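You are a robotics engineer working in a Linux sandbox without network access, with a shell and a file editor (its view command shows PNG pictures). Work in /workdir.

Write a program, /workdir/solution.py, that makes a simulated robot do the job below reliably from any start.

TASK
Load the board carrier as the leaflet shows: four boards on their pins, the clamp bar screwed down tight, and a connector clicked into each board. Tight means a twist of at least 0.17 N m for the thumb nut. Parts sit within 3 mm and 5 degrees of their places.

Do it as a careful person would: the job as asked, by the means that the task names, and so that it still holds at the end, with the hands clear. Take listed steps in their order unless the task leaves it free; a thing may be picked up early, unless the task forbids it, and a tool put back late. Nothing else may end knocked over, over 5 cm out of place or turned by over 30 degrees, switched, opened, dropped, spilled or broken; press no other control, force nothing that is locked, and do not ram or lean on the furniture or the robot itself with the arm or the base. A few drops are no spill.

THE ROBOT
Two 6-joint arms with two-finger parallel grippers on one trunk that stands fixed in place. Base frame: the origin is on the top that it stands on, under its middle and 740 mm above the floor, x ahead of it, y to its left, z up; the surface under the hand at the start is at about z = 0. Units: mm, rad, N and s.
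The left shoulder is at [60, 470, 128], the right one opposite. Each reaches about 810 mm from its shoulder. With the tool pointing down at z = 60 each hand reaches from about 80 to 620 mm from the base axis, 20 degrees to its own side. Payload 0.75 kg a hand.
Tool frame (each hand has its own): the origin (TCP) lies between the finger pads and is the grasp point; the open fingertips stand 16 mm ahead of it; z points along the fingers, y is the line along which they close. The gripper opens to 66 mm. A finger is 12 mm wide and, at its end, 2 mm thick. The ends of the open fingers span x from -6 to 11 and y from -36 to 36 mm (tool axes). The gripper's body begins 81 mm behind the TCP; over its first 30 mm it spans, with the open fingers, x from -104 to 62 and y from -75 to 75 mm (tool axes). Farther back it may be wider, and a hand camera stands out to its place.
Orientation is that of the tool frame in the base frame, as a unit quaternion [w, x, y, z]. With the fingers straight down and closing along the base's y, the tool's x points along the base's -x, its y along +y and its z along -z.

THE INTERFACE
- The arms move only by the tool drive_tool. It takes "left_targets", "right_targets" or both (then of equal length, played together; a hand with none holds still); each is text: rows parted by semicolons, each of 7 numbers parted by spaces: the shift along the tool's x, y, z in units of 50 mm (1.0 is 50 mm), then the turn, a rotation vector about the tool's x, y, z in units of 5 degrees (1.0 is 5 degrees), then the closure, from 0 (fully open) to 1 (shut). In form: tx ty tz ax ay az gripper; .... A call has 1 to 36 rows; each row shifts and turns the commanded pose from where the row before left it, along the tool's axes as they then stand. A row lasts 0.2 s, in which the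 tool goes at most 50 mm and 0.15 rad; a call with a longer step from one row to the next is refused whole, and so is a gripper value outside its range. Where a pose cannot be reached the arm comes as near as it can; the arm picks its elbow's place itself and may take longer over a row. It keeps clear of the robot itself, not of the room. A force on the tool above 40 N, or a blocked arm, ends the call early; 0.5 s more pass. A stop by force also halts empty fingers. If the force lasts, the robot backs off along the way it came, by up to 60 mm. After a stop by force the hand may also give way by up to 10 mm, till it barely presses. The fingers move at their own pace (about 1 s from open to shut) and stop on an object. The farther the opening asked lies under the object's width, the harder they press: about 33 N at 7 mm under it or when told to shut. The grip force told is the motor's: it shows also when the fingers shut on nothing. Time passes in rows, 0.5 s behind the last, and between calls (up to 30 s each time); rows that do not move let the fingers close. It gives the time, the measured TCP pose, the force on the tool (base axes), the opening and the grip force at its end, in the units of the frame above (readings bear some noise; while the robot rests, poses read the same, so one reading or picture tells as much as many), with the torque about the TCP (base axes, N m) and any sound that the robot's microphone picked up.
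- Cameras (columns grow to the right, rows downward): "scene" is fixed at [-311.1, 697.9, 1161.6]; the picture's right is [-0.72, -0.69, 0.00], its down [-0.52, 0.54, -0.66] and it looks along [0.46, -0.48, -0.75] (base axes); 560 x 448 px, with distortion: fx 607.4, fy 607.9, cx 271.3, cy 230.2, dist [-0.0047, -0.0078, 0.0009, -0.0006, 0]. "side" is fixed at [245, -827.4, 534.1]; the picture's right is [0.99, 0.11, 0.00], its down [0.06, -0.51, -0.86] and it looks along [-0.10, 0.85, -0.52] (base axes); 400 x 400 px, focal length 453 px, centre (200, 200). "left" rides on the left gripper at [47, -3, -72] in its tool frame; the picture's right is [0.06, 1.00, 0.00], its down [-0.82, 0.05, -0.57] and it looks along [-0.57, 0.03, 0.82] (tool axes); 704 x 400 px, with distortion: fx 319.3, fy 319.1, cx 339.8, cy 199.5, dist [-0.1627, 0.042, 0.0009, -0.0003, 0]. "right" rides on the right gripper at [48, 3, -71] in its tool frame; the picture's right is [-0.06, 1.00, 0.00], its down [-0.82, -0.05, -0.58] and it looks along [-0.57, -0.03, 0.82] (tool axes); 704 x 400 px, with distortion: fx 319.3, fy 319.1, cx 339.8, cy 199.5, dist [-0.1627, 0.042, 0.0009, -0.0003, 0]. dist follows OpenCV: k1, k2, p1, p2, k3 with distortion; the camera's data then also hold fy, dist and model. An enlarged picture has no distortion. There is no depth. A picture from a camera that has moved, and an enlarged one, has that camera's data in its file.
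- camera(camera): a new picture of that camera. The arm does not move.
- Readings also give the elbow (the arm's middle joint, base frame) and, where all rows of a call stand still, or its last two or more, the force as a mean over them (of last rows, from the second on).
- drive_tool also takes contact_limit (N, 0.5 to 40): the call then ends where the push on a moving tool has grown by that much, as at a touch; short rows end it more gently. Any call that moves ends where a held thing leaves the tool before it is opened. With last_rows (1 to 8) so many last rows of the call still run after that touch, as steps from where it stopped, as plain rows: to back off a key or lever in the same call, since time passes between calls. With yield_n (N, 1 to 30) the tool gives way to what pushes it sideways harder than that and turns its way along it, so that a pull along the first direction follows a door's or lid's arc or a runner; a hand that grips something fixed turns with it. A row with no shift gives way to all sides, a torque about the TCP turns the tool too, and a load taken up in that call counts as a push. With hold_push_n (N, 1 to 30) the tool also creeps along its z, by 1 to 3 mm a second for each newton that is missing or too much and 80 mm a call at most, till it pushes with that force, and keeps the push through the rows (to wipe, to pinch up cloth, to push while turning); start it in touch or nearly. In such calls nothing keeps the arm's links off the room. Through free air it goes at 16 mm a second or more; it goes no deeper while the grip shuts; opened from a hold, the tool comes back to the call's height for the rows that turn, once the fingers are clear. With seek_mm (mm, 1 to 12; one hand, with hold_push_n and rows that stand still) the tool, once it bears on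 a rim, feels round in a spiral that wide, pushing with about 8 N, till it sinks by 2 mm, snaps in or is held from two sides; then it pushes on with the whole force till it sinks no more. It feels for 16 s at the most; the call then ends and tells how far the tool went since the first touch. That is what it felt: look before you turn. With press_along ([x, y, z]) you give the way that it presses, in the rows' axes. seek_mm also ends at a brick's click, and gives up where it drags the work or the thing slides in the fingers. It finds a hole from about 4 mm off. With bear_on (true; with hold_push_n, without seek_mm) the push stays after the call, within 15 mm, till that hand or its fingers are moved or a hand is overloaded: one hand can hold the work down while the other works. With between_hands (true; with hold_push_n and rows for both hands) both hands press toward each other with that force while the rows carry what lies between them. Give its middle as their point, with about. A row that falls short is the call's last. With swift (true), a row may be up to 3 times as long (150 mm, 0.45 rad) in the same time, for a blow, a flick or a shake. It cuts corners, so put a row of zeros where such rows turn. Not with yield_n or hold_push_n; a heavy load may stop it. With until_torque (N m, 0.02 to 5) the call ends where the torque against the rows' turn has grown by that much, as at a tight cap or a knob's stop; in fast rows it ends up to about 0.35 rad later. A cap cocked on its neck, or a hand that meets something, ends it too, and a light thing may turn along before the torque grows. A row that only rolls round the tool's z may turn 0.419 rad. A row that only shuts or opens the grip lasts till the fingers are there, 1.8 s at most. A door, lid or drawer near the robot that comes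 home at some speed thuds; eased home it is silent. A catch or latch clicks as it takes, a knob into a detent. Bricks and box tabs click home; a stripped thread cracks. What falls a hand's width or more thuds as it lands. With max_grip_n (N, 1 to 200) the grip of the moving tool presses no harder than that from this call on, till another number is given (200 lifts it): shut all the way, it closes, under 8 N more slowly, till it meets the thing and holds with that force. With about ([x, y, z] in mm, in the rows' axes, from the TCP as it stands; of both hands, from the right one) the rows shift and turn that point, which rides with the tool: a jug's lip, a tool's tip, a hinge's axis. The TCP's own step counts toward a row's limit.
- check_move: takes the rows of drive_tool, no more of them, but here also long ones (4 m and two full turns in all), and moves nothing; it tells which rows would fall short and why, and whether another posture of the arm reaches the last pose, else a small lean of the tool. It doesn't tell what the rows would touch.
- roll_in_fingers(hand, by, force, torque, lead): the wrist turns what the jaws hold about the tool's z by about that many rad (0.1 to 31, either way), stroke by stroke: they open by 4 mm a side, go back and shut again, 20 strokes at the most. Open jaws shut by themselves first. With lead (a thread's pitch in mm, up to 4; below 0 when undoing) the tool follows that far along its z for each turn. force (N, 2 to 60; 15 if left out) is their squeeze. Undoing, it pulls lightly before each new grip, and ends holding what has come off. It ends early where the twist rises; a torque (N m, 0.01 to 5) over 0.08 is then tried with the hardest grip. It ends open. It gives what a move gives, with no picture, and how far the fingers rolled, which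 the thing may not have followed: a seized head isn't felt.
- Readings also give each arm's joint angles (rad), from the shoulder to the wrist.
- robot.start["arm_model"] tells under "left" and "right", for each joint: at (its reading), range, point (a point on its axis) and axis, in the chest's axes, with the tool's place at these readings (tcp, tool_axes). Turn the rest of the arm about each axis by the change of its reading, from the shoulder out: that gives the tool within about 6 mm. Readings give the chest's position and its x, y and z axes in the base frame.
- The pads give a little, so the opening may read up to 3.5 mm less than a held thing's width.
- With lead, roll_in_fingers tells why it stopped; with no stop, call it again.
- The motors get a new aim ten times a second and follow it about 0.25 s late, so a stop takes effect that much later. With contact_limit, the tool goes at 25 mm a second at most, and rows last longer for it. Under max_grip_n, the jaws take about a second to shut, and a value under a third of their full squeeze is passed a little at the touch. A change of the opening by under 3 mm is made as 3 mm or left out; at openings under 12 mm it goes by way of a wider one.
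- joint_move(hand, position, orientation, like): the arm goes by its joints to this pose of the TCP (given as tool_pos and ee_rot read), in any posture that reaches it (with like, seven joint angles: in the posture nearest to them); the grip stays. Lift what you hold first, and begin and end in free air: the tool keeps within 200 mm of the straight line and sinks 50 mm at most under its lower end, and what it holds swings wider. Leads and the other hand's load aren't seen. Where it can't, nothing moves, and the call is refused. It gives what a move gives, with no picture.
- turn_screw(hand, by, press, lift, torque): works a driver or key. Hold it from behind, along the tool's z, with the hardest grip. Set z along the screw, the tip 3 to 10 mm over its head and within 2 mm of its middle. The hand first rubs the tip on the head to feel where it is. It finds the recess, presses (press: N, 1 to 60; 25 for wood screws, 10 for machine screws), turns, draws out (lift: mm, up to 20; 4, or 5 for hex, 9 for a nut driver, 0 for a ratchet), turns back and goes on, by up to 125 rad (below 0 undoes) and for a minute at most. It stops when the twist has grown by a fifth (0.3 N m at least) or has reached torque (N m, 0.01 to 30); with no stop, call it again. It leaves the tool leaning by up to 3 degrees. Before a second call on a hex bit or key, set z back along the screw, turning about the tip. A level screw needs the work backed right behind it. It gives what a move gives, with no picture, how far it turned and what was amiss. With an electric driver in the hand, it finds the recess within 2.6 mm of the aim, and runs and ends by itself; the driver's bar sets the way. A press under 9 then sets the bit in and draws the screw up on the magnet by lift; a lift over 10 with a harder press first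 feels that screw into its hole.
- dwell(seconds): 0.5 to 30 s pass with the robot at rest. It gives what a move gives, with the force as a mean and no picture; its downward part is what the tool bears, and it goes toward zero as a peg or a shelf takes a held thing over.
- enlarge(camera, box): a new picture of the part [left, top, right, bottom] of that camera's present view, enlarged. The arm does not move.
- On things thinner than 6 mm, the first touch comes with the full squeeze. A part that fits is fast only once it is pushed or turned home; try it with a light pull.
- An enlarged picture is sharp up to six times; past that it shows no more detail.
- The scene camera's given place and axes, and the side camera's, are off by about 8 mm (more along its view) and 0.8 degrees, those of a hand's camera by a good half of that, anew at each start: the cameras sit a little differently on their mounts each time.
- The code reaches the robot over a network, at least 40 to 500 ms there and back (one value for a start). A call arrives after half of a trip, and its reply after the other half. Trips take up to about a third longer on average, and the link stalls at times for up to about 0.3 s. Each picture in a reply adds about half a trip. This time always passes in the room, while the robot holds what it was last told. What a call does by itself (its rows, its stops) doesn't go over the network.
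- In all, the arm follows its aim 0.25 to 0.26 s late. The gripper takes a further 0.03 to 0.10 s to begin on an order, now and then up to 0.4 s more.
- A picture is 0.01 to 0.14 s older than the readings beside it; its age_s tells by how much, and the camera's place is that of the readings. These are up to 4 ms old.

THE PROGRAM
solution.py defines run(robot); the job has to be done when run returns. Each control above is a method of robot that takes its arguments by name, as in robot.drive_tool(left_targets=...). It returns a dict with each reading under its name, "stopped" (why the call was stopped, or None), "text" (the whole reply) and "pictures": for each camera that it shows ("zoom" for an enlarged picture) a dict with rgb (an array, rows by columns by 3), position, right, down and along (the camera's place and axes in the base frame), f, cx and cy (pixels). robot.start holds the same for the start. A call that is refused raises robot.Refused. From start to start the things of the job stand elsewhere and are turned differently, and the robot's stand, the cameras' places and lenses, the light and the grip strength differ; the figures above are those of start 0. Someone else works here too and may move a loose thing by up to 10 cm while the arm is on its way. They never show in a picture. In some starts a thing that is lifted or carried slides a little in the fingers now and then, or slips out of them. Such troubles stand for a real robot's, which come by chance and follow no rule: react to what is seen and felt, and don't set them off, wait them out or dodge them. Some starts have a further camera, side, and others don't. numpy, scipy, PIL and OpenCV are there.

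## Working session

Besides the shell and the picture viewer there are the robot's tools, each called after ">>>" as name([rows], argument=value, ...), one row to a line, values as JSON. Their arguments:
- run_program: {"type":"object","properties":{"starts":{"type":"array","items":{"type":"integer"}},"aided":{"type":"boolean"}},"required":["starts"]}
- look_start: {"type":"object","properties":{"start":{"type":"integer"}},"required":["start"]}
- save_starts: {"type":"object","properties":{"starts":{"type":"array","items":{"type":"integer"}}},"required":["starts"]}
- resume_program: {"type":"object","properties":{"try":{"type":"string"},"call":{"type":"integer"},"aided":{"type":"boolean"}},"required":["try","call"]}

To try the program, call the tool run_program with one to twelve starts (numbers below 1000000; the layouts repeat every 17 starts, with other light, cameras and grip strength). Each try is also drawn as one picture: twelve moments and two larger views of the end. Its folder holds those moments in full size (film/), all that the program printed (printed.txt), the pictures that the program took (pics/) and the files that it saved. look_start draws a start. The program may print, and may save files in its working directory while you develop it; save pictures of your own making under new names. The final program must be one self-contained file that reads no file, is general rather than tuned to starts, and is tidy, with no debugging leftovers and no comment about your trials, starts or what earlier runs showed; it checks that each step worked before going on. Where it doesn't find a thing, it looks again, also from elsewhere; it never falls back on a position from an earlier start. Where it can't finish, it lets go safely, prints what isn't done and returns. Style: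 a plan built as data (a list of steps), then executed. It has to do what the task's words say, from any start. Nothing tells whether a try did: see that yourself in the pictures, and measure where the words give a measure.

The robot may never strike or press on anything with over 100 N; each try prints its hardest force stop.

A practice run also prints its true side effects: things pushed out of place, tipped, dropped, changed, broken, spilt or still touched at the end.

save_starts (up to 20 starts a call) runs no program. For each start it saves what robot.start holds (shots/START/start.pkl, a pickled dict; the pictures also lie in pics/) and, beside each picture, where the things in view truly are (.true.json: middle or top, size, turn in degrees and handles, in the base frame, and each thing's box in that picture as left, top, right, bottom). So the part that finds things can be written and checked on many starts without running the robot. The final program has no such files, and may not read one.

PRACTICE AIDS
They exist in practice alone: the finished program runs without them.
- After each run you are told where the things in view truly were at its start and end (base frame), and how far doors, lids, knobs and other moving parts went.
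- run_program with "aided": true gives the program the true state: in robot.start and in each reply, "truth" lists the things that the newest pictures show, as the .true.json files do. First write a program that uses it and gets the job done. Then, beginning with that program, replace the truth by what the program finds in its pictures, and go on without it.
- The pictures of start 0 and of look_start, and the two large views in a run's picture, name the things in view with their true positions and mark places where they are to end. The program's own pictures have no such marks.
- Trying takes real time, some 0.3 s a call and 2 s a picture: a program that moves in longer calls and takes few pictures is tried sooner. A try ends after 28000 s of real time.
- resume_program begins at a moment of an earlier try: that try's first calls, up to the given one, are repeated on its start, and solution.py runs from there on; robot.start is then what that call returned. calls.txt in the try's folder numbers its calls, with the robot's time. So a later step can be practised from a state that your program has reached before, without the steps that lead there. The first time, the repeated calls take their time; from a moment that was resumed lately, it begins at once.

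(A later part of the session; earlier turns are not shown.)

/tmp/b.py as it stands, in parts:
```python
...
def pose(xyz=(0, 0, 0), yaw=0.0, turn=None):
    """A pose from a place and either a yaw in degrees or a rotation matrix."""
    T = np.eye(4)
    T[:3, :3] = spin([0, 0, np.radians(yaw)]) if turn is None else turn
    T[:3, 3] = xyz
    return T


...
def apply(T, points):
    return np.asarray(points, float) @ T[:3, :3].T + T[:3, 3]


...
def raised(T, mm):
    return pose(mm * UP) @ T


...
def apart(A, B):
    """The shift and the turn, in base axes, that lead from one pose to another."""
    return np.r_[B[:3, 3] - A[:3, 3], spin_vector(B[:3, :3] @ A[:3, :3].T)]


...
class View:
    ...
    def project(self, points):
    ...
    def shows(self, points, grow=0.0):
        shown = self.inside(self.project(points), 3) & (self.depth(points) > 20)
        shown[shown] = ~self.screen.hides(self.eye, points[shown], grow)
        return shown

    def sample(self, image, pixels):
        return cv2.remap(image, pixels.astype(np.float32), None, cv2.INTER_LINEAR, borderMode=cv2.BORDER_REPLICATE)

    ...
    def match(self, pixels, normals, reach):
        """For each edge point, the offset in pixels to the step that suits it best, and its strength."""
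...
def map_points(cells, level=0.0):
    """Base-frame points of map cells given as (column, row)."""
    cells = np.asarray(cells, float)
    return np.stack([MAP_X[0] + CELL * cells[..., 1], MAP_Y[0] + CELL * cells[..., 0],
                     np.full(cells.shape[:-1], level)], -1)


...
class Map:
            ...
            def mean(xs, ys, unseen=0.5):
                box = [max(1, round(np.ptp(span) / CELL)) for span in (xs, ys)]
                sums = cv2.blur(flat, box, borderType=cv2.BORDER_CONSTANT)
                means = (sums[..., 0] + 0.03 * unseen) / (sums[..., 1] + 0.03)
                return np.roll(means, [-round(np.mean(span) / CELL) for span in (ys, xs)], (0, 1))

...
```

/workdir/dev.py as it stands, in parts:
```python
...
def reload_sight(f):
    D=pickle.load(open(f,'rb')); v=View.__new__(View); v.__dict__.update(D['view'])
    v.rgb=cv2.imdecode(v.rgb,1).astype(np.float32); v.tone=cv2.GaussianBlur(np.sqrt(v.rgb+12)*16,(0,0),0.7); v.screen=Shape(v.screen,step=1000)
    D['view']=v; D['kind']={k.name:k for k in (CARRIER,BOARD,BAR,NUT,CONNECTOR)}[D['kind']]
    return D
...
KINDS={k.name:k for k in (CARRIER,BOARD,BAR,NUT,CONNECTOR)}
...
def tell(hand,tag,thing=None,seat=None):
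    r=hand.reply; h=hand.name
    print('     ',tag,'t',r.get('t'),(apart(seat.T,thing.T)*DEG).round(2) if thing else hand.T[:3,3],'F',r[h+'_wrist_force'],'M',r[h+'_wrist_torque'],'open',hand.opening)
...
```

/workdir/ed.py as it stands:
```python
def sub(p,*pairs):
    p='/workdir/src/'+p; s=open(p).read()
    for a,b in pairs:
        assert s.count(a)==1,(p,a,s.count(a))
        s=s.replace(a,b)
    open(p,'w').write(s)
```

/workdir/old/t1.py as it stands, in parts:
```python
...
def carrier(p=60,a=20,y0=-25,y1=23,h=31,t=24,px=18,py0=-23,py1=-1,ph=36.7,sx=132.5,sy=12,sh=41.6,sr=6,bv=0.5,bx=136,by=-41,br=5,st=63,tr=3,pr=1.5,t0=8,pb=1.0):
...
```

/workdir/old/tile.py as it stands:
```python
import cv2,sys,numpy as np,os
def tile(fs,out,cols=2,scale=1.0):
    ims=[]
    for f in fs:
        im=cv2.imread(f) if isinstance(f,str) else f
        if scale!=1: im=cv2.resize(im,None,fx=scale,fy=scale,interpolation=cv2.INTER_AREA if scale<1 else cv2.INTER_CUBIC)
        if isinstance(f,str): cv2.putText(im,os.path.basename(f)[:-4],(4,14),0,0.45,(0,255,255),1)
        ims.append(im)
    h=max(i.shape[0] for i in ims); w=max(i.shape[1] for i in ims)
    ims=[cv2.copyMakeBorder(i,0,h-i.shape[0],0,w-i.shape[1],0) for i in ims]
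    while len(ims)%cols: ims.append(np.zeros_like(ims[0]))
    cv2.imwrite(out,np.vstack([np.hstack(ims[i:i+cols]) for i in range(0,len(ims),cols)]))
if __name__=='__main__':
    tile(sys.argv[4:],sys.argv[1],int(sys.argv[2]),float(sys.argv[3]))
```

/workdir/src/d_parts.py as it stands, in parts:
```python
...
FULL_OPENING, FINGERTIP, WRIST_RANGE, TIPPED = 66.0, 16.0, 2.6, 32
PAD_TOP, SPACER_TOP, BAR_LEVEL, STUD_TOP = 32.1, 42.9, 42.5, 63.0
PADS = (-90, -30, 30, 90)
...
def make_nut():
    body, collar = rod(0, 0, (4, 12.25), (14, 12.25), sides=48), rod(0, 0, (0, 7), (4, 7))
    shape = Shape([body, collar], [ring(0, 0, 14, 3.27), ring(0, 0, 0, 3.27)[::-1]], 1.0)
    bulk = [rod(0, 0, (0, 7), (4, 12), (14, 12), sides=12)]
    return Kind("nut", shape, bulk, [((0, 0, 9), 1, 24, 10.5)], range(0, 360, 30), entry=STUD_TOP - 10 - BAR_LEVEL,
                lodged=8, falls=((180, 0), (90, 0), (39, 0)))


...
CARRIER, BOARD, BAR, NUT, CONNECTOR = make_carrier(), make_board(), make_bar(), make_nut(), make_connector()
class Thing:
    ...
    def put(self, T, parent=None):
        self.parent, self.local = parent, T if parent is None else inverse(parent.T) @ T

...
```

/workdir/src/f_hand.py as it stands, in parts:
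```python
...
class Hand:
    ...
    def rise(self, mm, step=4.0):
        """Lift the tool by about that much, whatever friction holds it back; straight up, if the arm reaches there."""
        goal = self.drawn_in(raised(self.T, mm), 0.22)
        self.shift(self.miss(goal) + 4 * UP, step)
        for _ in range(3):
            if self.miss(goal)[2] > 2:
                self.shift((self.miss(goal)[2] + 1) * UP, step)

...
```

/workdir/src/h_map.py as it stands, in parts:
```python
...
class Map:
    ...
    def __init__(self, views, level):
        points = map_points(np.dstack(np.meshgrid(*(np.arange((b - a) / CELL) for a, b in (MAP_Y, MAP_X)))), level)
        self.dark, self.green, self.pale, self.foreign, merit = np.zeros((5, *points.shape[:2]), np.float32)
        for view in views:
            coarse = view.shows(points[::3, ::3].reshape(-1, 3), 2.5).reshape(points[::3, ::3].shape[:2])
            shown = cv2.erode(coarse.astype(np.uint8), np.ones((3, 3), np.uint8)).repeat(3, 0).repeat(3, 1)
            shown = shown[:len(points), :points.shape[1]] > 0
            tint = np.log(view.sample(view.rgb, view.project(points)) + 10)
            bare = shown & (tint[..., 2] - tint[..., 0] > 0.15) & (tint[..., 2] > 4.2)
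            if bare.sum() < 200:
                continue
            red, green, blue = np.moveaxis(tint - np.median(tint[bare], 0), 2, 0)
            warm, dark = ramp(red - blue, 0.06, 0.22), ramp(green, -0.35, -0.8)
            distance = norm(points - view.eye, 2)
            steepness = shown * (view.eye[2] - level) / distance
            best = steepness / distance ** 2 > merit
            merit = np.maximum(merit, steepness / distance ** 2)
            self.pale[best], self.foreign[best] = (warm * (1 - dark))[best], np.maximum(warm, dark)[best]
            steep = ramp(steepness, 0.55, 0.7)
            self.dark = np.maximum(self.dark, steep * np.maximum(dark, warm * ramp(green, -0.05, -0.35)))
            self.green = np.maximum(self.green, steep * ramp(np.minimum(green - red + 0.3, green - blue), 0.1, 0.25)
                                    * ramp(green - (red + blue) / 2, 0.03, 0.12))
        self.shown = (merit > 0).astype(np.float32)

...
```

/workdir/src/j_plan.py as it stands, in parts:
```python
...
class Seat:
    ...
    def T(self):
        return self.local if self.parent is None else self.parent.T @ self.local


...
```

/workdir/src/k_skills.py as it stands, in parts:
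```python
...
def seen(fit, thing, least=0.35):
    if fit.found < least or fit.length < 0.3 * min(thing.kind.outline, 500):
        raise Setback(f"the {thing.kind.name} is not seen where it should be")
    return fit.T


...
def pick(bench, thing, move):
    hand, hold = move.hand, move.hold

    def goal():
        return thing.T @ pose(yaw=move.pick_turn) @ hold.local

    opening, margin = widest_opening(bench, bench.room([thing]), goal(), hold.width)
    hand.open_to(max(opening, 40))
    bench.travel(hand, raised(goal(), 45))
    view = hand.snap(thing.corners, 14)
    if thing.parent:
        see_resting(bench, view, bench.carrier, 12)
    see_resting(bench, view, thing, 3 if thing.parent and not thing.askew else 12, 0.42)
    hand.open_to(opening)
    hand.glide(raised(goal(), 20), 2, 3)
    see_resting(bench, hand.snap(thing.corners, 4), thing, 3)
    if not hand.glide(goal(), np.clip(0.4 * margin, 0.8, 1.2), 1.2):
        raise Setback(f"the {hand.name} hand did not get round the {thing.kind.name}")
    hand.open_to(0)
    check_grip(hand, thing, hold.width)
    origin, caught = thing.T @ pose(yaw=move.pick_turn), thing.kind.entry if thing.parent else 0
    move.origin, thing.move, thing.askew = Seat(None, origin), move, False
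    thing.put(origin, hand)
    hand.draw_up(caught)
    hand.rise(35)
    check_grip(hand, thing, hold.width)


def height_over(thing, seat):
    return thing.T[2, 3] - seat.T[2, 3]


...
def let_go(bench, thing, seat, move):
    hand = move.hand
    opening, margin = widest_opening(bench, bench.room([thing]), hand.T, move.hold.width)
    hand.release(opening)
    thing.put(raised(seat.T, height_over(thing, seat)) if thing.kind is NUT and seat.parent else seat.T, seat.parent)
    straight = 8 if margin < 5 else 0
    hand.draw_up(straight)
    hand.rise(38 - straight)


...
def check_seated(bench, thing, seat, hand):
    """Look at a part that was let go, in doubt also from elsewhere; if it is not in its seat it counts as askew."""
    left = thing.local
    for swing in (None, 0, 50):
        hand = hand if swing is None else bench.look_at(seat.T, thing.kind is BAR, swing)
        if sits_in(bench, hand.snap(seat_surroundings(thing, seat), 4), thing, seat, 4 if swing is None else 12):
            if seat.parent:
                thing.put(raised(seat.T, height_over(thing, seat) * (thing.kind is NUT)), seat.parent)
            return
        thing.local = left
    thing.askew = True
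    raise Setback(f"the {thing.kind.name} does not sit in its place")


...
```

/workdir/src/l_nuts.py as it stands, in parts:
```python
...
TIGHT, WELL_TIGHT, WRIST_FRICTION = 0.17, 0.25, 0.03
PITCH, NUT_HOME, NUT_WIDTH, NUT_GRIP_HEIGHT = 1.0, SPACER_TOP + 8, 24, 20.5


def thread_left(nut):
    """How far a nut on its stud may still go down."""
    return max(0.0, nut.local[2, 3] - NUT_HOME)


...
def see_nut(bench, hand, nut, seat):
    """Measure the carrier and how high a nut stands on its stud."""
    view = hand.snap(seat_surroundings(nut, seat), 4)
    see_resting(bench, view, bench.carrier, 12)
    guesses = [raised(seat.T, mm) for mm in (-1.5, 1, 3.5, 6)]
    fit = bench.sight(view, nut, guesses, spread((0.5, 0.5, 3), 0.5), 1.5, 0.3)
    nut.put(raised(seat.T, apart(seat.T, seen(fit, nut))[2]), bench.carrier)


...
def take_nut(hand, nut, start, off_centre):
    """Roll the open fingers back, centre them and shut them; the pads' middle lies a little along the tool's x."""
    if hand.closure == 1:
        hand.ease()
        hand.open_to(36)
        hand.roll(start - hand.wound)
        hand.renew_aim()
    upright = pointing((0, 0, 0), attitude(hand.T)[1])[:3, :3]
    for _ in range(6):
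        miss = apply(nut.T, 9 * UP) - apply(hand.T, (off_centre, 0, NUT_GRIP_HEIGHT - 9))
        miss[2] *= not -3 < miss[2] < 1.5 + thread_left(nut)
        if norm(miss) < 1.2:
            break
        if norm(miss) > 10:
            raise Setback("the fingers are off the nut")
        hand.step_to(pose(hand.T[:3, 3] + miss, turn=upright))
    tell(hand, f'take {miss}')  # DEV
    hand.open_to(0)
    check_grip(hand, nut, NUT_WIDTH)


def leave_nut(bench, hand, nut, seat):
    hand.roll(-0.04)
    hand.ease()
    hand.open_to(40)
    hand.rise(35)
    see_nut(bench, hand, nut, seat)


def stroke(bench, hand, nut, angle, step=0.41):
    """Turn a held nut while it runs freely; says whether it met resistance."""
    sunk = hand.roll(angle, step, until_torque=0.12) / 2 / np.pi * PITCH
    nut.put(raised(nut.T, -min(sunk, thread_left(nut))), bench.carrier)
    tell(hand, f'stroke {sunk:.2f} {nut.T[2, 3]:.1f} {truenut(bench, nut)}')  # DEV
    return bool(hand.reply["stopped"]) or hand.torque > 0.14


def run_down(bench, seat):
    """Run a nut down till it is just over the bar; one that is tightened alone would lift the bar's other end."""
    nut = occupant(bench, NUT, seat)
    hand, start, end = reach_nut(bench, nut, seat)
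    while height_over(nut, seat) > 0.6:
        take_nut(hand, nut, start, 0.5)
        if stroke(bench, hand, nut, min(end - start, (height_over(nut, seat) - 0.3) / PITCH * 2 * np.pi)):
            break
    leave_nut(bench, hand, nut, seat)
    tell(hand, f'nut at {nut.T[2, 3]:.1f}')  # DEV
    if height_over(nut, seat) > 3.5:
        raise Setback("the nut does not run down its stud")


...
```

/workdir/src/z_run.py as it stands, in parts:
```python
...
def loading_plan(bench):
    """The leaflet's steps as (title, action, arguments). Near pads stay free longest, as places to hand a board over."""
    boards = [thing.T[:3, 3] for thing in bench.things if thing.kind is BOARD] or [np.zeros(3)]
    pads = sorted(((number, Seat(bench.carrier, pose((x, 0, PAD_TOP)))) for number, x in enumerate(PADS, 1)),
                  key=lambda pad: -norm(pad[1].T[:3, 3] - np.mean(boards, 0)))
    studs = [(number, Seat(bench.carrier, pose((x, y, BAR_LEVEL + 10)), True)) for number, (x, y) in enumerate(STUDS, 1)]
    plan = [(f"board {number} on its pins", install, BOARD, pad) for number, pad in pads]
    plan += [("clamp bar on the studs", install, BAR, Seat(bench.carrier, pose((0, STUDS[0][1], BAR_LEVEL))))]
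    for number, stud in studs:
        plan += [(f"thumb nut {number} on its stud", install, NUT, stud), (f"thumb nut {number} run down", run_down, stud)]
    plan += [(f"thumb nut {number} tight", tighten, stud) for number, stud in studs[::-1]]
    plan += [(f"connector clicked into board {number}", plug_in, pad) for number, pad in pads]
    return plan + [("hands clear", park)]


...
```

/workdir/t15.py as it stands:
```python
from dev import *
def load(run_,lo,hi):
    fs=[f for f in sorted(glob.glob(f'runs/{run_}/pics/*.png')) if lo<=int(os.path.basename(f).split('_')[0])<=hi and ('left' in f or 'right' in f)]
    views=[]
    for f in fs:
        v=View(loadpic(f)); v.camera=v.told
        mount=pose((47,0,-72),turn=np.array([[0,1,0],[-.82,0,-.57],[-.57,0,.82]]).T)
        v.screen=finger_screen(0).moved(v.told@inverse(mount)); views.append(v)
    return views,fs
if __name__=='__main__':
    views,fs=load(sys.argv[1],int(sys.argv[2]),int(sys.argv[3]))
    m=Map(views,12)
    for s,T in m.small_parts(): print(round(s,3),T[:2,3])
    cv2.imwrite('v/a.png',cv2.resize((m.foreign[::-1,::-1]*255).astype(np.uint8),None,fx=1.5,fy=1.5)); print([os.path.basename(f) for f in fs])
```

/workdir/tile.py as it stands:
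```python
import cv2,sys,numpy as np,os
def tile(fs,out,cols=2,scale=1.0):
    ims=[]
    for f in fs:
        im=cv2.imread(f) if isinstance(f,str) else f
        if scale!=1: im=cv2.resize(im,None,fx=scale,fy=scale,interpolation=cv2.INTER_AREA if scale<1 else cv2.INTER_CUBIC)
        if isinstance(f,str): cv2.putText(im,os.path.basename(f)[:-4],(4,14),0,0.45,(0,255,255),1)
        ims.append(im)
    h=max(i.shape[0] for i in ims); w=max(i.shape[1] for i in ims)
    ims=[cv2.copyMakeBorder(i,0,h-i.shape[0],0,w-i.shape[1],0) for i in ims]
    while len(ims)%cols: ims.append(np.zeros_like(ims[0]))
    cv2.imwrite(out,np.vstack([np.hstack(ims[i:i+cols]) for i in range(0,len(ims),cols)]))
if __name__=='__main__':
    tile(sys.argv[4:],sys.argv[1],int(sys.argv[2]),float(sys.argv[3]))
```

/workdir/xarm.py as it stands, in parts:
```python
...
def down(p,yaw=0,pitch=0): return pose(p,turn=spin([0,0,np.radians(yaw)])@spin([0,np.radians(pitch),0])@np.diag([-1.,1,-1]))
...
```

View /workdir/v/a.png

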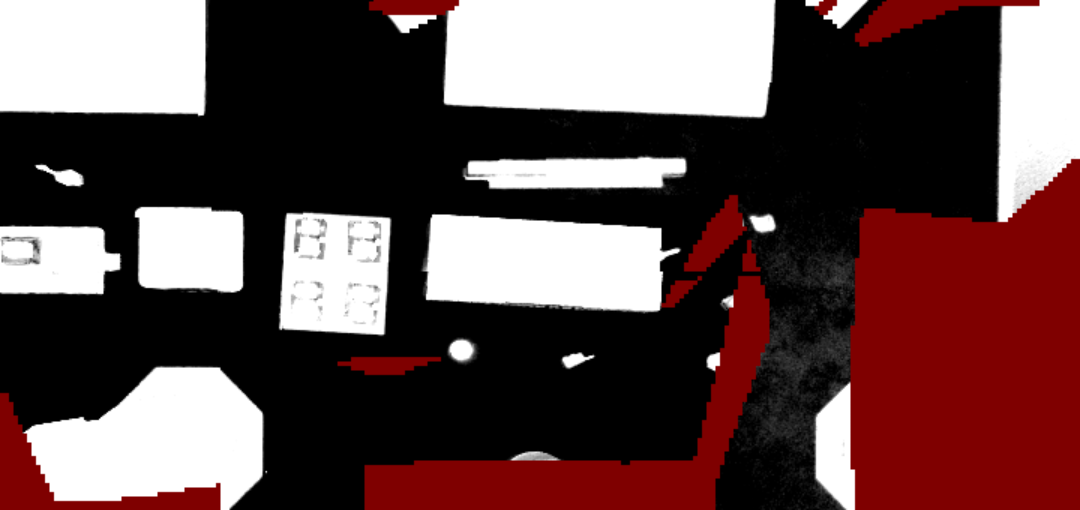

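```bash
cd /workdir; cat > t17.py <<'E'
from t15 import *
points = map_points(np.dstack(np.meshgrid(*(np.arange((b - a) / CELL) for a, b in (MAP_Y, MAP_X)))), 12)[::3,::3]
for run_ in sorted(os.path.basename(d) for d in glob.glob('runs/05[01]_start*')+glob.glob('runs/04[159]_start*')+glob.glob('runs/03[57]_start*')):
    views,fs=load(run_,11,43); out={'l':[],'r':[]}
    for v,f in zip(views,fs):
        shown=v.shows(points.reshape(-1,3),2.5).reshape(points.shape[:2]); tint=np.log(v.sample(v.rgb,v.project(points))+10)[shown]
        bl=tint[:,2]-tint[:,0]; lit=tint[:,2]>4.2; old=lit&(bl>0.15); p=np.percentile(bl[lit],90); new=lit&(bl>p-0.15)
        out[os.path.basename(f).split('_')[1][0]].append((p,np.median(bl[old]) if old.sum()>22 else np.nan,np.median(bl[new]),new.mean(),np.median(tint[new,2])))
    print(run_[:11],*[f"{k}: p90 {np.min(a[:,0]):.2f}-{np.max(a[:,0]):.2f} new-old {np.nanmin(a[:,2]-a[:,1]):+.2f}..{np.nanmax(a[:,2]-a[:,1]):+.2f} lost {np.isnan(a[:,1]).sum()} share {a[:,3].min():.2f} B {a[:,4].min():.1f} |" for k,a in ((k,np.array(a)) for k,a in out.items())])
E
python3 t17.py 2>&1 | grep -v Warn
```

```text
035_start39 l: p90 0.38-0.40 new-old +0.00..+0.00 lost 0 share 0.42 B 5.3 | r: p90 0.28-0.31 new-old -0.00..+0.00 lost 0 share 0.46 B 5.2 |
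035_start40 l: p90 0.28-0.32 new-old -0.00..+0.00 lost 0 share 0.55 B 5.3 | r: p90 0.24-0.28 new-old -0.00..-0.00 lost 0 share 0.54 B 5.2 |
035_start41 l: p90 0.33-0.35 new-old +0.00..+0.00 lost 0 share 0.48 B 5.2 | r: p90 0.28-0.31 new-old -0.00..+0.00 lost 0 share 0.54 B 5.1 |
035_start42 l: p90 0.33-0.35 new-old +0.00..+0.00 lost 0 share 0.47 B 5.2 | r: p90 0.29-0.32 new-old -0.00..+0.00 lost 0 share 0.62 B 5.3 |
035_start43 l: p90 0.29-0.32 new-old -0.00..+0.00 lost 0 share 0.49 B 5.2 | r: p90 0.22-0.26 new-old -0.00..-0.00 lost 0 share 0.62 B 5.1 |
035_start44 l: p90 0.41-0.43 new-old +0.00..+0.00 lost 0 share 0.38 B 5.1 | r: p90 0.40-0.44 new-old +0.00..+0.00 lost 0 share 0.58 B 5.1 |
037_start45 l: p90 0.33-0.36 new-old +0.00..+0.00 lost 0 share 0.43 B 5.1 | r: p90 0.29-0.34 new-old -0.00..+0.00 lost 0 share 0.47 B 5.1 |
037_start46 l: p90 0.35-0.37 new-old +0.00..+0.00 lost 0 share 0.37 B 5.0 | r: p90 0.34-0.38 new-old +0.00..+0.00 lost 0 share 0.52 B 5.1 |
037_start47 l: p90 0.39-0.42 new-old +0.00..+0.00 lost 0 share 0.52 B 5.2 | r: p90 0.39-0.44 new-old +0.00..+0.00 lost 0 share 0.53 B 5.2 |
037_start48 l: p90 0.35-0.39 new-old +0.00..+0.00 lost 0 share 0.39 B 5.2 | r: p90 0.30-0.34 new-old -0.00..+0.00 lost 0 share 0.32 B 5.2 |
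037_start49 l: p90 0.29-0.32 new-old -0.00..+0.00 lost 0 share 0.42 B 5.2 | r: p90 0.22-0.24 new-old -0.00..-0.00 lost 0 share 0.55 B 5.2 |
037_start50 l: p90 0.30-0.33 new-old +0.00..+0.00 lost 0 share 0.57 B 4.9 | r: p90 0.17-0.21 new-old -0.01..-0.00 lost 0 share 0.67 B 5.0 |
041_start68 l: p90 0.20-0.22 new-old -0.00..-0.00 lost 0 share 0.38 B 5.2 | r: p90 0.25-0.27 new-old -0.00..-0.00 lost 0 share 0.53 B 5.2 |
041_start70 l: p90 0.35-0.38 new-old +0.00..+0.00 lost 0 share 0.54 B 5.1 | r: p90 0.36-0.40 new-old +0.00..+0.00 lost 0 share 0.57 B 5.1 |
041_start71 l: p90 0.32-0.35 new-old +0.00..+0.00 lost 0 share 0.50 B 5.1 | r: p90 0.22-0.26 new-old -0.00..-0.00 lost 0 share 0.56 B 5.1 |
045_start57 l: p90 0.35-0.37 new-old +0.00..+0.00 lost 0 share 0.56 B 5.2 | r: p90 0.34-0.37 new-old +0.00..+0.00 lost 0 share 0.56 B 5.1 |
045_start58 l: p90 0.21-0.24 new-old -0.00..-0.00 lost 0 share 0.50 B 5.0 | r: p90 0.21-0.25 new-old -0.00..-0.00 lost 0 share 0.55 B 5.1 |
045_start59 l: p90 0.23-0.25 new-old -0.00..-0.00 lost 0 share 0.49 B 5.2 | r: p90 0.29-0.33 new-old -0.00..+0.00 lost 0 share 0.62 B 5.2 |
045_start60 l: p90 0.32-0.35 new-old +0.00..+0.00 lost 0 share 0.45 B 5.0 | r: p90 0.28-0.32 new-old -0.00..+0.00 lost 0 share 0.62 B 5.1 |
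045_start64 l: p90 0.30-0.32 new-old +0.00..+0.00 lost 0 share 0.52 B 5.2 | r: p90 0.31-0.34 new-old +0.00..+0.00 lost 0 share 0.53 B 5.4 |
045_start72 l: p90 0.46-0.51 new-old +0.00..+0.01 lost 0 share 0.44 B 5.2 | r: p90 0.41-0.47 new-old +0.00..+0.00 lost 0 share 0.42 B 5.1 |
049_start74 l: p90 0.30-0.32 new-old +0.00..+0.00 lost 0 share 0.51 B 5.2 | r: p90 0.30-0.33 new-old +0.00..+0.00 lost 0 share 0.56 B 5.3 |
049_start75 l: p90 0.20-0.23 new-old -0.00..-0.00 lost 0 share 0.47 B 5.1 | r: p90 0.27-0.31 new-old -0.00..+0.00 lost 0 share 0.53 B 5.0 |
049_start77 l: p90 0.31-0.34 new-old +0.00..+0.00 lost 0 share 0.47 B 5.2 | r: p90 0.30-0.34 new-old -0.00..+0.00 lost 0 share 0.60 B 5.0 |
049_start81 l: p90 0.37-0.40 new-old +0.00..+0.00 lost 0 share 0.52 B 5.4 | r: p90 0.37-0.41 new-old +0.00..+0.00 lost 0 share 0.55 B 5.4 |
049_start88 l: p90 0.36-0.39 new-old +0.00..+0.00 lost 0 share 0.50 B 5.3 | r: p90 0.34-0.37 new-old +0.00..+0.00 lost 0 share 0.55 B 5.2 |
049_start89 l: p90 0.32-0.35 new-old +0.00..+0.00 lost 0 share 0.43 B 5.0 | r: p90 0.24-0.28 new-old -0.00..-0.00 lost 0 share 0.42 B 5.1 |
050_start78 l: p90 0.31-0.34 new-old +0.00..+0.00 lost 0 share 0.41 B 5.4 | r: p90 0.33-0.35 new-old +0.00..+0.00 lost 0 share 0.53 B 5.2 |
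050_start79 l: p90 0.28-0.31 new-old -0.00..+0.00 lost 0 share 0.42 B 4.9 | r: p90 0.23-0.26 new-old -0.00..-0.00 lost 0 share 0.46 B 5.0 |
050_start80 l: p90 0.30-0.33 new-old -0.00..+0.00 lost 0 share 0.39 B 5.0 | r: p90 0.29-0.33 new-old -0.00..+0.00 lost 0 share 0.51 B 4.9 |
050_start82 l: p90 0.26-0.28 new-old -0.00..-0.00 lost 0 share 0.37 B 4.9 | r: p90 0.23-0.26 new-old -0.00..-0.00 lost 0 share 0.34 B 4.9 |
050_start83 l: p90 0.31-0.34 new-old +0.00..+0.00 lost 0 share 0.45 B 5.0 | r: p90 0.32-0.36 new-old +0.00..+0.00 lost 0 share 0.53 B 5.1 |
050_start84 l: p90 0.34-0.36 new-old +0.00..+0.00 lost 0 share 0.57 B 5.0 | r: p90 0.33-0.36 new-old +0.00..+0.00 lost 0 share 0.67 B 5.1 |
051_start85 l: p90 0.27-0.29 new-old -0.00..-0.00 lost 0 share 0.37 B 5.1 | r: p90 0.20-0.23 new-old -0.00..-0.00 lost 0 share 0.50 B 5.1 |
051_start86 l: p90 0.24-0.26 new-old -0.00..-0.00 lost 0 share 0.50 B 5.2 | r: p90 0.11-0.13 new-old -0.05..-0.04 lost 2 share 0.65 B 5.3 |
051_start87 l: p90 0.46-0.49 new-old +0.00..+0.01 lost 0 share 0.54 B 5.1 | r: p90 0.46-0.51 new-old +0.00..+0.00 lost 0 share 0.56 B 5.1 |
051_start90 l: p90 0.36-0.38 new-old +0.00..+0.00 lost 0 share 0.42 B 5.0 | r: p90 0.37-0.40 new-old +0.00..+0.00 lost 0 share 0.47 B 5.2 |
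051_start93 l: p90 0.26-0.28 new-old -0.00..-0.00 lost 0 share 0.51 B 5.0 | r: p90 0.19-0.23 new-old -0.00..-0.00 lost 0 share 0.61 B 4.9 |
051_start94 l: p90 0.36-0.40 new-old +0.00..+0.00 lost 0 share 0.47 B 5.3 | r: p90 0.33-0.37 new-old +0.00..+0.00 lost 0 share 0.61 B 5.1 |
```

```bash
cd /workdir; cp -r src old/src_051; python3 - <<'E'
from ed import sub
sub('h_map.py',('''            bare = shown & (tint[..., 2] - tint[..., 0] > 0.15) & (tint[..., 2] > 4.2)
            if bare.sum() < 200:
                continue
''','''            lit, blueness = shown & (tint[..., 2] > 4.0), tint[..., 2] - tint[..., 0]
            if lit.sum() < 200:
                continue
            bare = lit & (blueness > np.percentile(blueness[lit], 90) - 0.15)
'''))
sub('d_parts.py',("PAD_TOP, SPACER_TOP, BAR_LEVEL, STUD_TOP = 32.1, 42.9, 42.5, 63.0","PAD_TOP, SPACER_TOP, BAR_LEVEL, THREAD_START, STUD_TOP = 32.1, 42.9, 42.5, 57.6, 63.0"),
('''entry=STUD_TOP - 10 - BAR_LEVEL,
                lodged=8,''','''entry=STUD_TOP - THREAD_START,
                lodged=2.9,'''))
sub('z_run.py',("pose((x, y, BAR_LEVEL + 10))","pose((x, y, THREAD_START))"))
sub('k_skills.py',("    thing.put(raised(seat.T, height_over(thing, seat)) if thing.kind is NUT and seat.parent else seat.T, seat.parent)\n","    thing.put(seat.T, seat.parent)\n"),
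("thing.put(raised(seat.T, height_over(thing, seat) * (thing.kind is NUT)), seat.parent)","thing.put(seat.T, seat.parent)"))
sub('l_nuts.py',
('''PITCH, NUT_HOME, NUT_WIDTH, NUT_GRIP_HEIGHT = 1.0, SPACER_TOP + 8, 24, 20.5


def thread_left(nut):
    """How far a nut on its stud may still go down."""
    return max(0.0, nut.local[2, 3] - NUT_HOME)
''','''PITCH, NUT_WIDTH, NUT_GRIP_HEIGHT = 1.0, 24, 20.5
LOOSE_BAR_TOP, CLAMPED_BAR_TOP = BAR_LEVEL + 10, SPACER_TOP + 8


def over(nut, level):
    """How high a nut on its stud stands over a level of the carrier."""
    return nut.local[2, 3] - level
'''),
('''    """Measure the carrier and how high a nut stands on its stud."""
''','''    """Measure the carrier and a nut on its stud; gives how high the picture shows it over the loose bar.

    Its turns tell its height more finely, so a small difference is put down to the carrier's pose.
    """
'''),
("for mm in (-1.5, 1, 3.5, 6)]","for mm in (-6.5, -4, -1.5, 1)]"),
('''    nut.put(raised(seat.T, apart(seat.T, seen(fit, nut))[2]), bench.carrier)
''','''    higher = apart(nut.T, seen(fit, nut))[2]
    height = over(nut, LOOSE_BAR_TOP) + higher
    tell(hand, f'higher {higher:.1f}')  # DEV
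    if abs(higher) < 3:
        bench.carrier.put(raised(bench.carrier.T, higher))
    else:
        nut.put(raised(nut.T, min(higher, -over(nut, THREAD_START))), bench.carrier)
    return height
'''),
("1.5 + thread_left(nut)","1.5 + over(nut, CLAMPED_BAR_TOP)"),
('''    hand.rise(35)
    see_nut(bench, hand, nut, seat)
''','''    hand.rise(35)
    return see_nut(bench, hand, nut, seat)
'''),
("-min(sunk, thread_left(nut))","-min(sunk, over(nut, CLAMPED_BAR_TOP))"),
('''    while height_over(nut, seat) > 0.6:''','''    while over(nut, LOOSE_BAR_TOP) > 0.6:'''),
("(height_over(nut, seat) - 0.3) / PITCH","(over(nut, LOOSE_BAR_TOP) - 0.3) / PITCH"),
('''    leave_nut(bench, hand, nut, seat)
    tell(hand, f'nut at {nut.T[2, 3]:.1f}')  # DEV
    if height_over(nut, seat) > 3.5:
''','''    if leave_nut(bench, hand, nut, seat) > 3.5:
'''),
('''    leave_nut(bench, hand, nut, seat)
    tell(hand, f'nut at {nut.T[2, 3]:.1f} twist {np.round(reached, 2)}')  # DEV
    if max(reached) < TIGHT or height_over(nut, seat) > 2:
''','''    tell(hand, f'nut at {nut.local[2, 3]:.1f} twist {np.round(reached, 2)}')  # DEV
    if leave_nut(bench, hand, nut, seat) > 2 or max(reached) < TIGHT:
'''),
("{nut.T[2, 3]:.1f} {truenut","{nut.local[2, 3]:.1f} {truenut"))
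E
grep -n "NUT" src/k_skills.py src/j_plan.py src/z_run.py; python3 t5.py 0 3 8 9 > /tmp/new.txt; cat /tmp/new.txt | cut -c1-250
```

```text
src/k_skills.py:13:    yaws = (0,) if reach < 4 or thing.kind in (NUT, BAR, CARRIER) else (0, -4, 4)
src/k_skills.py:150:        step = 2.5 if height > thing.kind.entry - 2 or thing.kind is NUT else np.clip(0.7 * height + 1, 2, longest)
src/k_skills.py:280:    if final and thing.kind is NUT:
src/z_run.py:29:        plan += [(f"thumb nut {number} on its stud", install, NUT, stud), (f"thumb nut {number} run down", run_down, stud)]
0 boa:r54/24/3.5 boa:l44/0/1.6 boa:l44/0/0.3 boa:l54/0/0.6 bar:r16/0/0.0 nut:r24/0/0.0:l24/0/0.0 [l5.2] nut:r24/0/0.0 [r5.2] con:r24/-12/1.1 con:r24/0/0.3 con:r24/0/0.5 con:r24/-12/1.1 8
3 boa:l54/24/2.8 boa:l44/0/1.0 boa:l44/0/0.3 boa:l54/0/0.6 bar:r16/12/0.9 nut:r24/0/0.0 [r5.2] nut:l24/0/0.0 [l5.2] con:r24/12/1.1 con:r24/0/0.3 con:r24/0/0.8 con:r12/24/2.6:l24/-12/1.1 9
8 boa:r54/24/3.5 boa:l54/-12/2.7:r54/0/0.9 boa:l54/24/4.5 boa:l44/12/3.1 bar:r16/0/0.0 nut:r24/0/0.0 [r4.0] nut:r24/0/0.0 [r2.8] con:r24/12/1.1 con:r24/0/0.3 con:r24/0/0.3 con:r24/12/1.1 8
9 boa:r54/0/0.8 boa:r54/0/0.8 boa:r44/0/0.8 boa:r44/0/1.7 bar:r16/0/0.0 nut:r24/0/0.0 [r5.2] nut:r24/36/1.8:r24/0/0.0 [r5.2] con:r24/12/1.2 con:r24/12/1.1 con:r24/0/1.4 con:r24/0/1.8 8
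```

```bash
cd /workdir; cat > t18.py <<'E'
from dev import *
import re
rows=[]
for d in sorted(glob.glob('runs/05[01]_start*')+glob.glob('runs/04[59]_start*')+glob.glob('runs/03[57]_start*')):
    for l in open(d+'/log.txt'):
        m=re.match(r' *(\d+) confirm (.) (\w+) f=(\S+) L=(\d+) at \[(.*?)\]',l)
        if not m: continue
        n,h,k,f,L,at=m.groups(); at=np.array(at.split(),float); f=float(f)
        w=(np.nan,np.nan)
        if k=='conne' and f>0.4:
            D=reload_sight(f'{d}/o/{int(n):03d}.pkl'); view,T=D['view'],D['T']
            pixels = view.project(apply(T, [[[x, y, 14] for x in range(-9, 10, 2) for y in (-4, -2, 2, 4)]]))
            colour = np.median(sorted(view.sample(view.rgb, pixels)[0], key=sum)[-12:], 0) + 5
            red, green, blue = np.log(colour / (np.median(view.rgb.reshape(-1, 3), 0) + 5)); w=(red-blue,green)
        rows.append((k,at[1]>400,f,float(L),*w,d[5:]))
for k in ('board','bar','nut','conne'):
    for far in (False,True):
        R=[r for r in rows if r[0]==k and r[1]==far]
        if not R: continue
        print(k,far,len(R),'f low',np.sort([r[2] for r in R])[:14],'high',np.sort([r[2] for r in R])[-3:],'L',np.sort([r[3] for r in R])[:3])
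        if k=='conne':
            for c in (4,5):
                a=np.sort([r[c] for r in R if r[c]==r[c]]); print('   ',a[:8],a[-8:])
            if far: print(sorted((round(r[4],2),round(r[5],2)) for r in R if r[4]==r[4] and r[5]>-0.6))
print([(k.name,k.outline,k.likeness) for k in KINDS.values()])
E
python3 t18.py
```

```text
board False 121 f low [0.51 0.57 0.59 0.59 0.6  0.6  0.6  0.6  0.61 0.61 0.61 0.61 0.61 0.61] high [0.79 0.8  0.81] L [801. 804. 806.]
board True 8 f low [0.24 0.28 0.29 0.29 0.31 0.31 0.32 0.34] high [0.31 0.32 0.34] L [862. 873. 875.]
bar False 37 f low [0.84 0.86 0.86 0.87 0.88 0.89 0.9  0.9  0.9  0.91 0.91 0.91 0.91 0.91] high [0.94 0.94 0.95] L [735. 756. 796.]
nut False 85 f low [0.23 0.63 0.64 0.65 0.66 0.69 0.69 0.7  0.7  0.71 0.71 0.72 0.72 0.72] high [0.89 0.91 0.91] L [132. 132. 132.]
nut True 1 f low [0.24] high [0.24] L [135.]
conne False 250 f low [0.25 0.25 0.25 0.29 0.49 0.49 0.49 0.49 0.5  0.5  0.5  0.5  0.5  0.5 ] high [0.74 0.74 0.77] L [231. 232. 233.]
    [0.14 0.23 0.3  0.3  0.3  0.31 0.31 0.31] [0.42 0.42 0.42 0.43 0.43 0.43 0.43 0.43]
    [0.18 0.19 0.2  0.21 0.21 0.21 0.21 0.21] [0.64 0.65 0.65 0.66 0.66 0.66 0.66 0.66]
conne True 45 f low [0.5  0.51 0.51 0.53 0.53 0.53 0.53 0.55 0.56 0.57 0.57 0.57 0.58 0.58] high [0.67 0.68 0.69] L [282. 283. 284.]
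    [0.89 0.89 0.89 0.89 0.89 0.89 0.89 0.89] [0.93 0.93 0.93 0.94 0.94 0.96 0.98 0.99]
    [-0.67 -0.62 -0.6  -0.6  -0.57 -0.45 -0.45 -0.44] [-0.38 -0.37 -0.36 -0.34 -0.31 -0.31 -0.28 -0.27]
[(np.float32(0.89), np.float32(-0.41)), (np.float32(0.89), np.float32(-0.41)), (np.float32(0.89), np.float32(-0.41)), (np.float32(0.89), np.float32(-0.41)), (np.float32(0.89), np.float32(-0.41)), (np.float32(0.89), np.float32(-0.41)), (np.float32(0.89), np.float32(-0.38)), (np.float32(0.89), np.float32(-0.28)), (np.float32(0.9), np.float32(-0.41)), (np.float32(0.9), np.float32(-0.41)), (np.float32(0.9), np.float32(-0.41)), (np.float32(0.9), np.float32(-0.4)), (np.float32(0.9), np.float32(-0.4)), (np.float32(0.9), np.float32(-0.38)), (np.float32(0.91), np.float32(-0.57)), (np.float32(0.91), np.float32(-0.45)), (np.float32(0.91), np.float32(-0.44)), (np.float32(0.91), np.float32(-0.42)), (np.float32(0.91), np.float32(-0.42)), (np.float32(0.91), np.float32(-0.41)), (np.float32(0.91), np.float32(-0.39)), (np.float32(0.91), np.float32(-0.39)), (np.float32(0.91), np.float32(-0.34)), (np.float32(0.91), np.float32(-0.31)), (np.float32(0.92), np.float32(-0.45)), (np.float32(0.92), np.float32(-0.42)), (np.float32(0.92), np.float32(-0.42)), (np.float32(0.92), np.float32(-0.41)), (np.float32(0.92), np.float32(-0.4)), (np.float32(0.92), np.float32(-0.4)), (np.float32(0.92), np.float32(-0.38)), (np.float32(0.92), np.float32(-0.37)), (np.float32(0.92), np.float32(-0.36)), (np.float32(0.92), np.float32(-0.31)), (np.float32(0.93), np.float32(-0.41)), (np.float32(0.93), np.float32(-0.41)), (np.float32(0.93), np.float32(-0.4)), (np.float32(0.93), np.float32(-0.38)), (np.float32(0.93), np.float32(-0.27)), (np.float32(0.94), np.float32(-0.42)), (np.float32(0.94), np.float32(-0.41)), (np.float32(0.99), np.float32(-0.6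))]
[('carrier', np.float64(3003.085041674039), 0.45), ('board', np.float64(590.9396959007646), 0.45), ('bar', np.float64(577.1140803515624), 0.72), ('nut', np.float64(91.59225465633278), 0.45), ('connector', np.float64(221.5048773364848), 0.45)]
```

```bash
cd /workdir; cat > t19.py <<'E'
import glob,re,numpy as np,collections
np.set_printoptions(linewidth=200)
R=collections.defaultdict(list)
for d in sorted(glob.glob('runs/05[01]_start*')+glob.glob('runs/04[59]_start*')+glob.glob('runs/03[7]_start*')):
    first=False
    for l in open(d+'/log.txt'):
        if l.startswith('=='): first=True
        m=re.match(r' *(\d+) (see_\w+|cross_che|look_acro) (.) (\w+) f=(\S+) L=(\d+) at \[(.*?)\]',l)
        if not m: continue
        n,who,h,k,f,L,at=m.groups()
        if first and k!='carri': who='FIRST'; first=False
        R[who,k].append((float(f),int(L)))
for k,v in sorted(R.items()):
    v=np.array(v); print(k,len(v),np.sort(v[:,0])[:16],'L',np.sort(v[:,1])[:5])
E
python3 t19.py
```

```text
('FIRST', 'bar') 28 [0.87 0.88 0.89 0.89 0.91 0.92 0.93 0.93 0.94 0.94 0.94 0.94 0.94 0.94 0.95 0.95] L [265. 273. 296. 305. 305.]
('FIRST', 'board') 127 [0.6  0.62 0.65 0.65 0.65 0.65 0.66 0.66 0.66 0.66 0.68 0.68 0.68 0.68 0.69 0.69] L [743. 761. 762. 767. 768.]
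('FIRST', 'conne') 118 [0.52 0.54 0.55 0.56 0.56 0.58 0.58 0.58 0.58 0.58 0.6  0.6  0.6  0.6  0.6  0.6 ] L [200. 203. 203. 203. 203.]
('FIRST', 'nut') 81 [0.01 0.01 0.02 0.06 0.62 0.64 0.64 0.65 0.65 0.66 0.66 0.66 0.66 0.67 0.67 0.67] L [ 97. 109. 112. 117. 129.]
('cross_che', 'board') 4 [0.29 0.64 0.71 0.72] L [847. 879. 884. 890.]
('cross_che', 'conne') 4 [0.63 0.64 0.68 0.69] L [308. 309. 364. 366.]
('cross_che', 'nut') 2 [0.88 0.89] L [134. 135.]
('look_acro', 'bar') 28 [0.7  0.74 0.81 0.81 0.82 0.82 0.85 0.86 0.86 0.86 0.86 0.87 0.88 0.88 0.88 0.89] L [335. 337. 342. 359. 360.]
('see_held', 'bar') 56 [0.59 0.64 0.65 0.65 0.68 0.69 0.69 0.7  0.7  0.72 0.72 0.74 0.74 0.74 0.74 0.75] L [235. 235. 238. 239. 257.]
('see_held', 'board') 383 [0.18 0.19 0.19 0.19 0.2  0.21 0.22 0.33 0.5  0.54 0.55 0.55 0.56 0.57 0.58 0.58] L [591. 591. 591. 607. 639.]
('see_held', 'conne') 347 [0.51 0.51 0.52 0.52 0.52 0.52 0.52 0.53 0.54 0.54 0.54 0.55 0.55 0.56 0.56 0.56] L [149. 150. 150. 152. 152.]
('see_held', 'nut') 200 [0.64 0.65 0.68 0.68 0.68 0.7  0.7  0.7  0.71 0.71 0.71 0.71 0.71 0.72 0.73 0.73] L [78. 78. 79. 79. 86.]
('see_nut', 'nut') 253 [0.5  0.58 0.59 0.59 0.59 0.6  0.61 0.62 0.62 0.62 0.62 0.62 0.62 0.63 0.64 0.64] L [130. 130. 130. 131. 131.]
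('see_resti', 'bar') 56 [0.82 0.83 0.84 0.84 0.86 0.87 0.88 0.88 0.88 0.88 0.88 0.9  0.9  0.9  0.9  0.9 ] L [254. 258. 259. 261. 285.]
('see_resti', 'board') 254 [0.19 0.19 0.25 0.41 0.48 0.55 0.62 0.63 0.63 0.63 0.63 0.64 0.64 0.65 0.65 0.65] L [634. 717. 718. 738. 741.]
('see_resti', 'carri') 1529 [0.36 0.39 0.4  0.41 0.43 0.43 0.44 0.44 0.44 0.44 0.45 0.46 0.46 0.46 0.46 0.47] L [411. 416. 462. 482. 483.]
('see_resti', 'conne') 228 [0.5  0.53 0.54 0.54 0.54 0.55 0.55 0.55 0.55 0.56 0.56 0.57 0.57 0.57 0.57 0.57] L [171. 178. 180. 180. 180.]
('see_resti', 'nut') 149 [0.03 0.64 0.64 0.65 0.65 0.66 0.67 0.67 0.67 0.67 0.67 0.68 0.68 0.68 0.68 0.68] L [ 97.  97.  97.  97. 107.]
('see_seat', 'board') 423 [0.35 0.36 0.39 0.4  0.4  0.43 0.43 0.44 0.45 0.46 0.47 0.48 0.48 0.48 0.49 0.49] L [163. 163. 171. 198. 202.]
```

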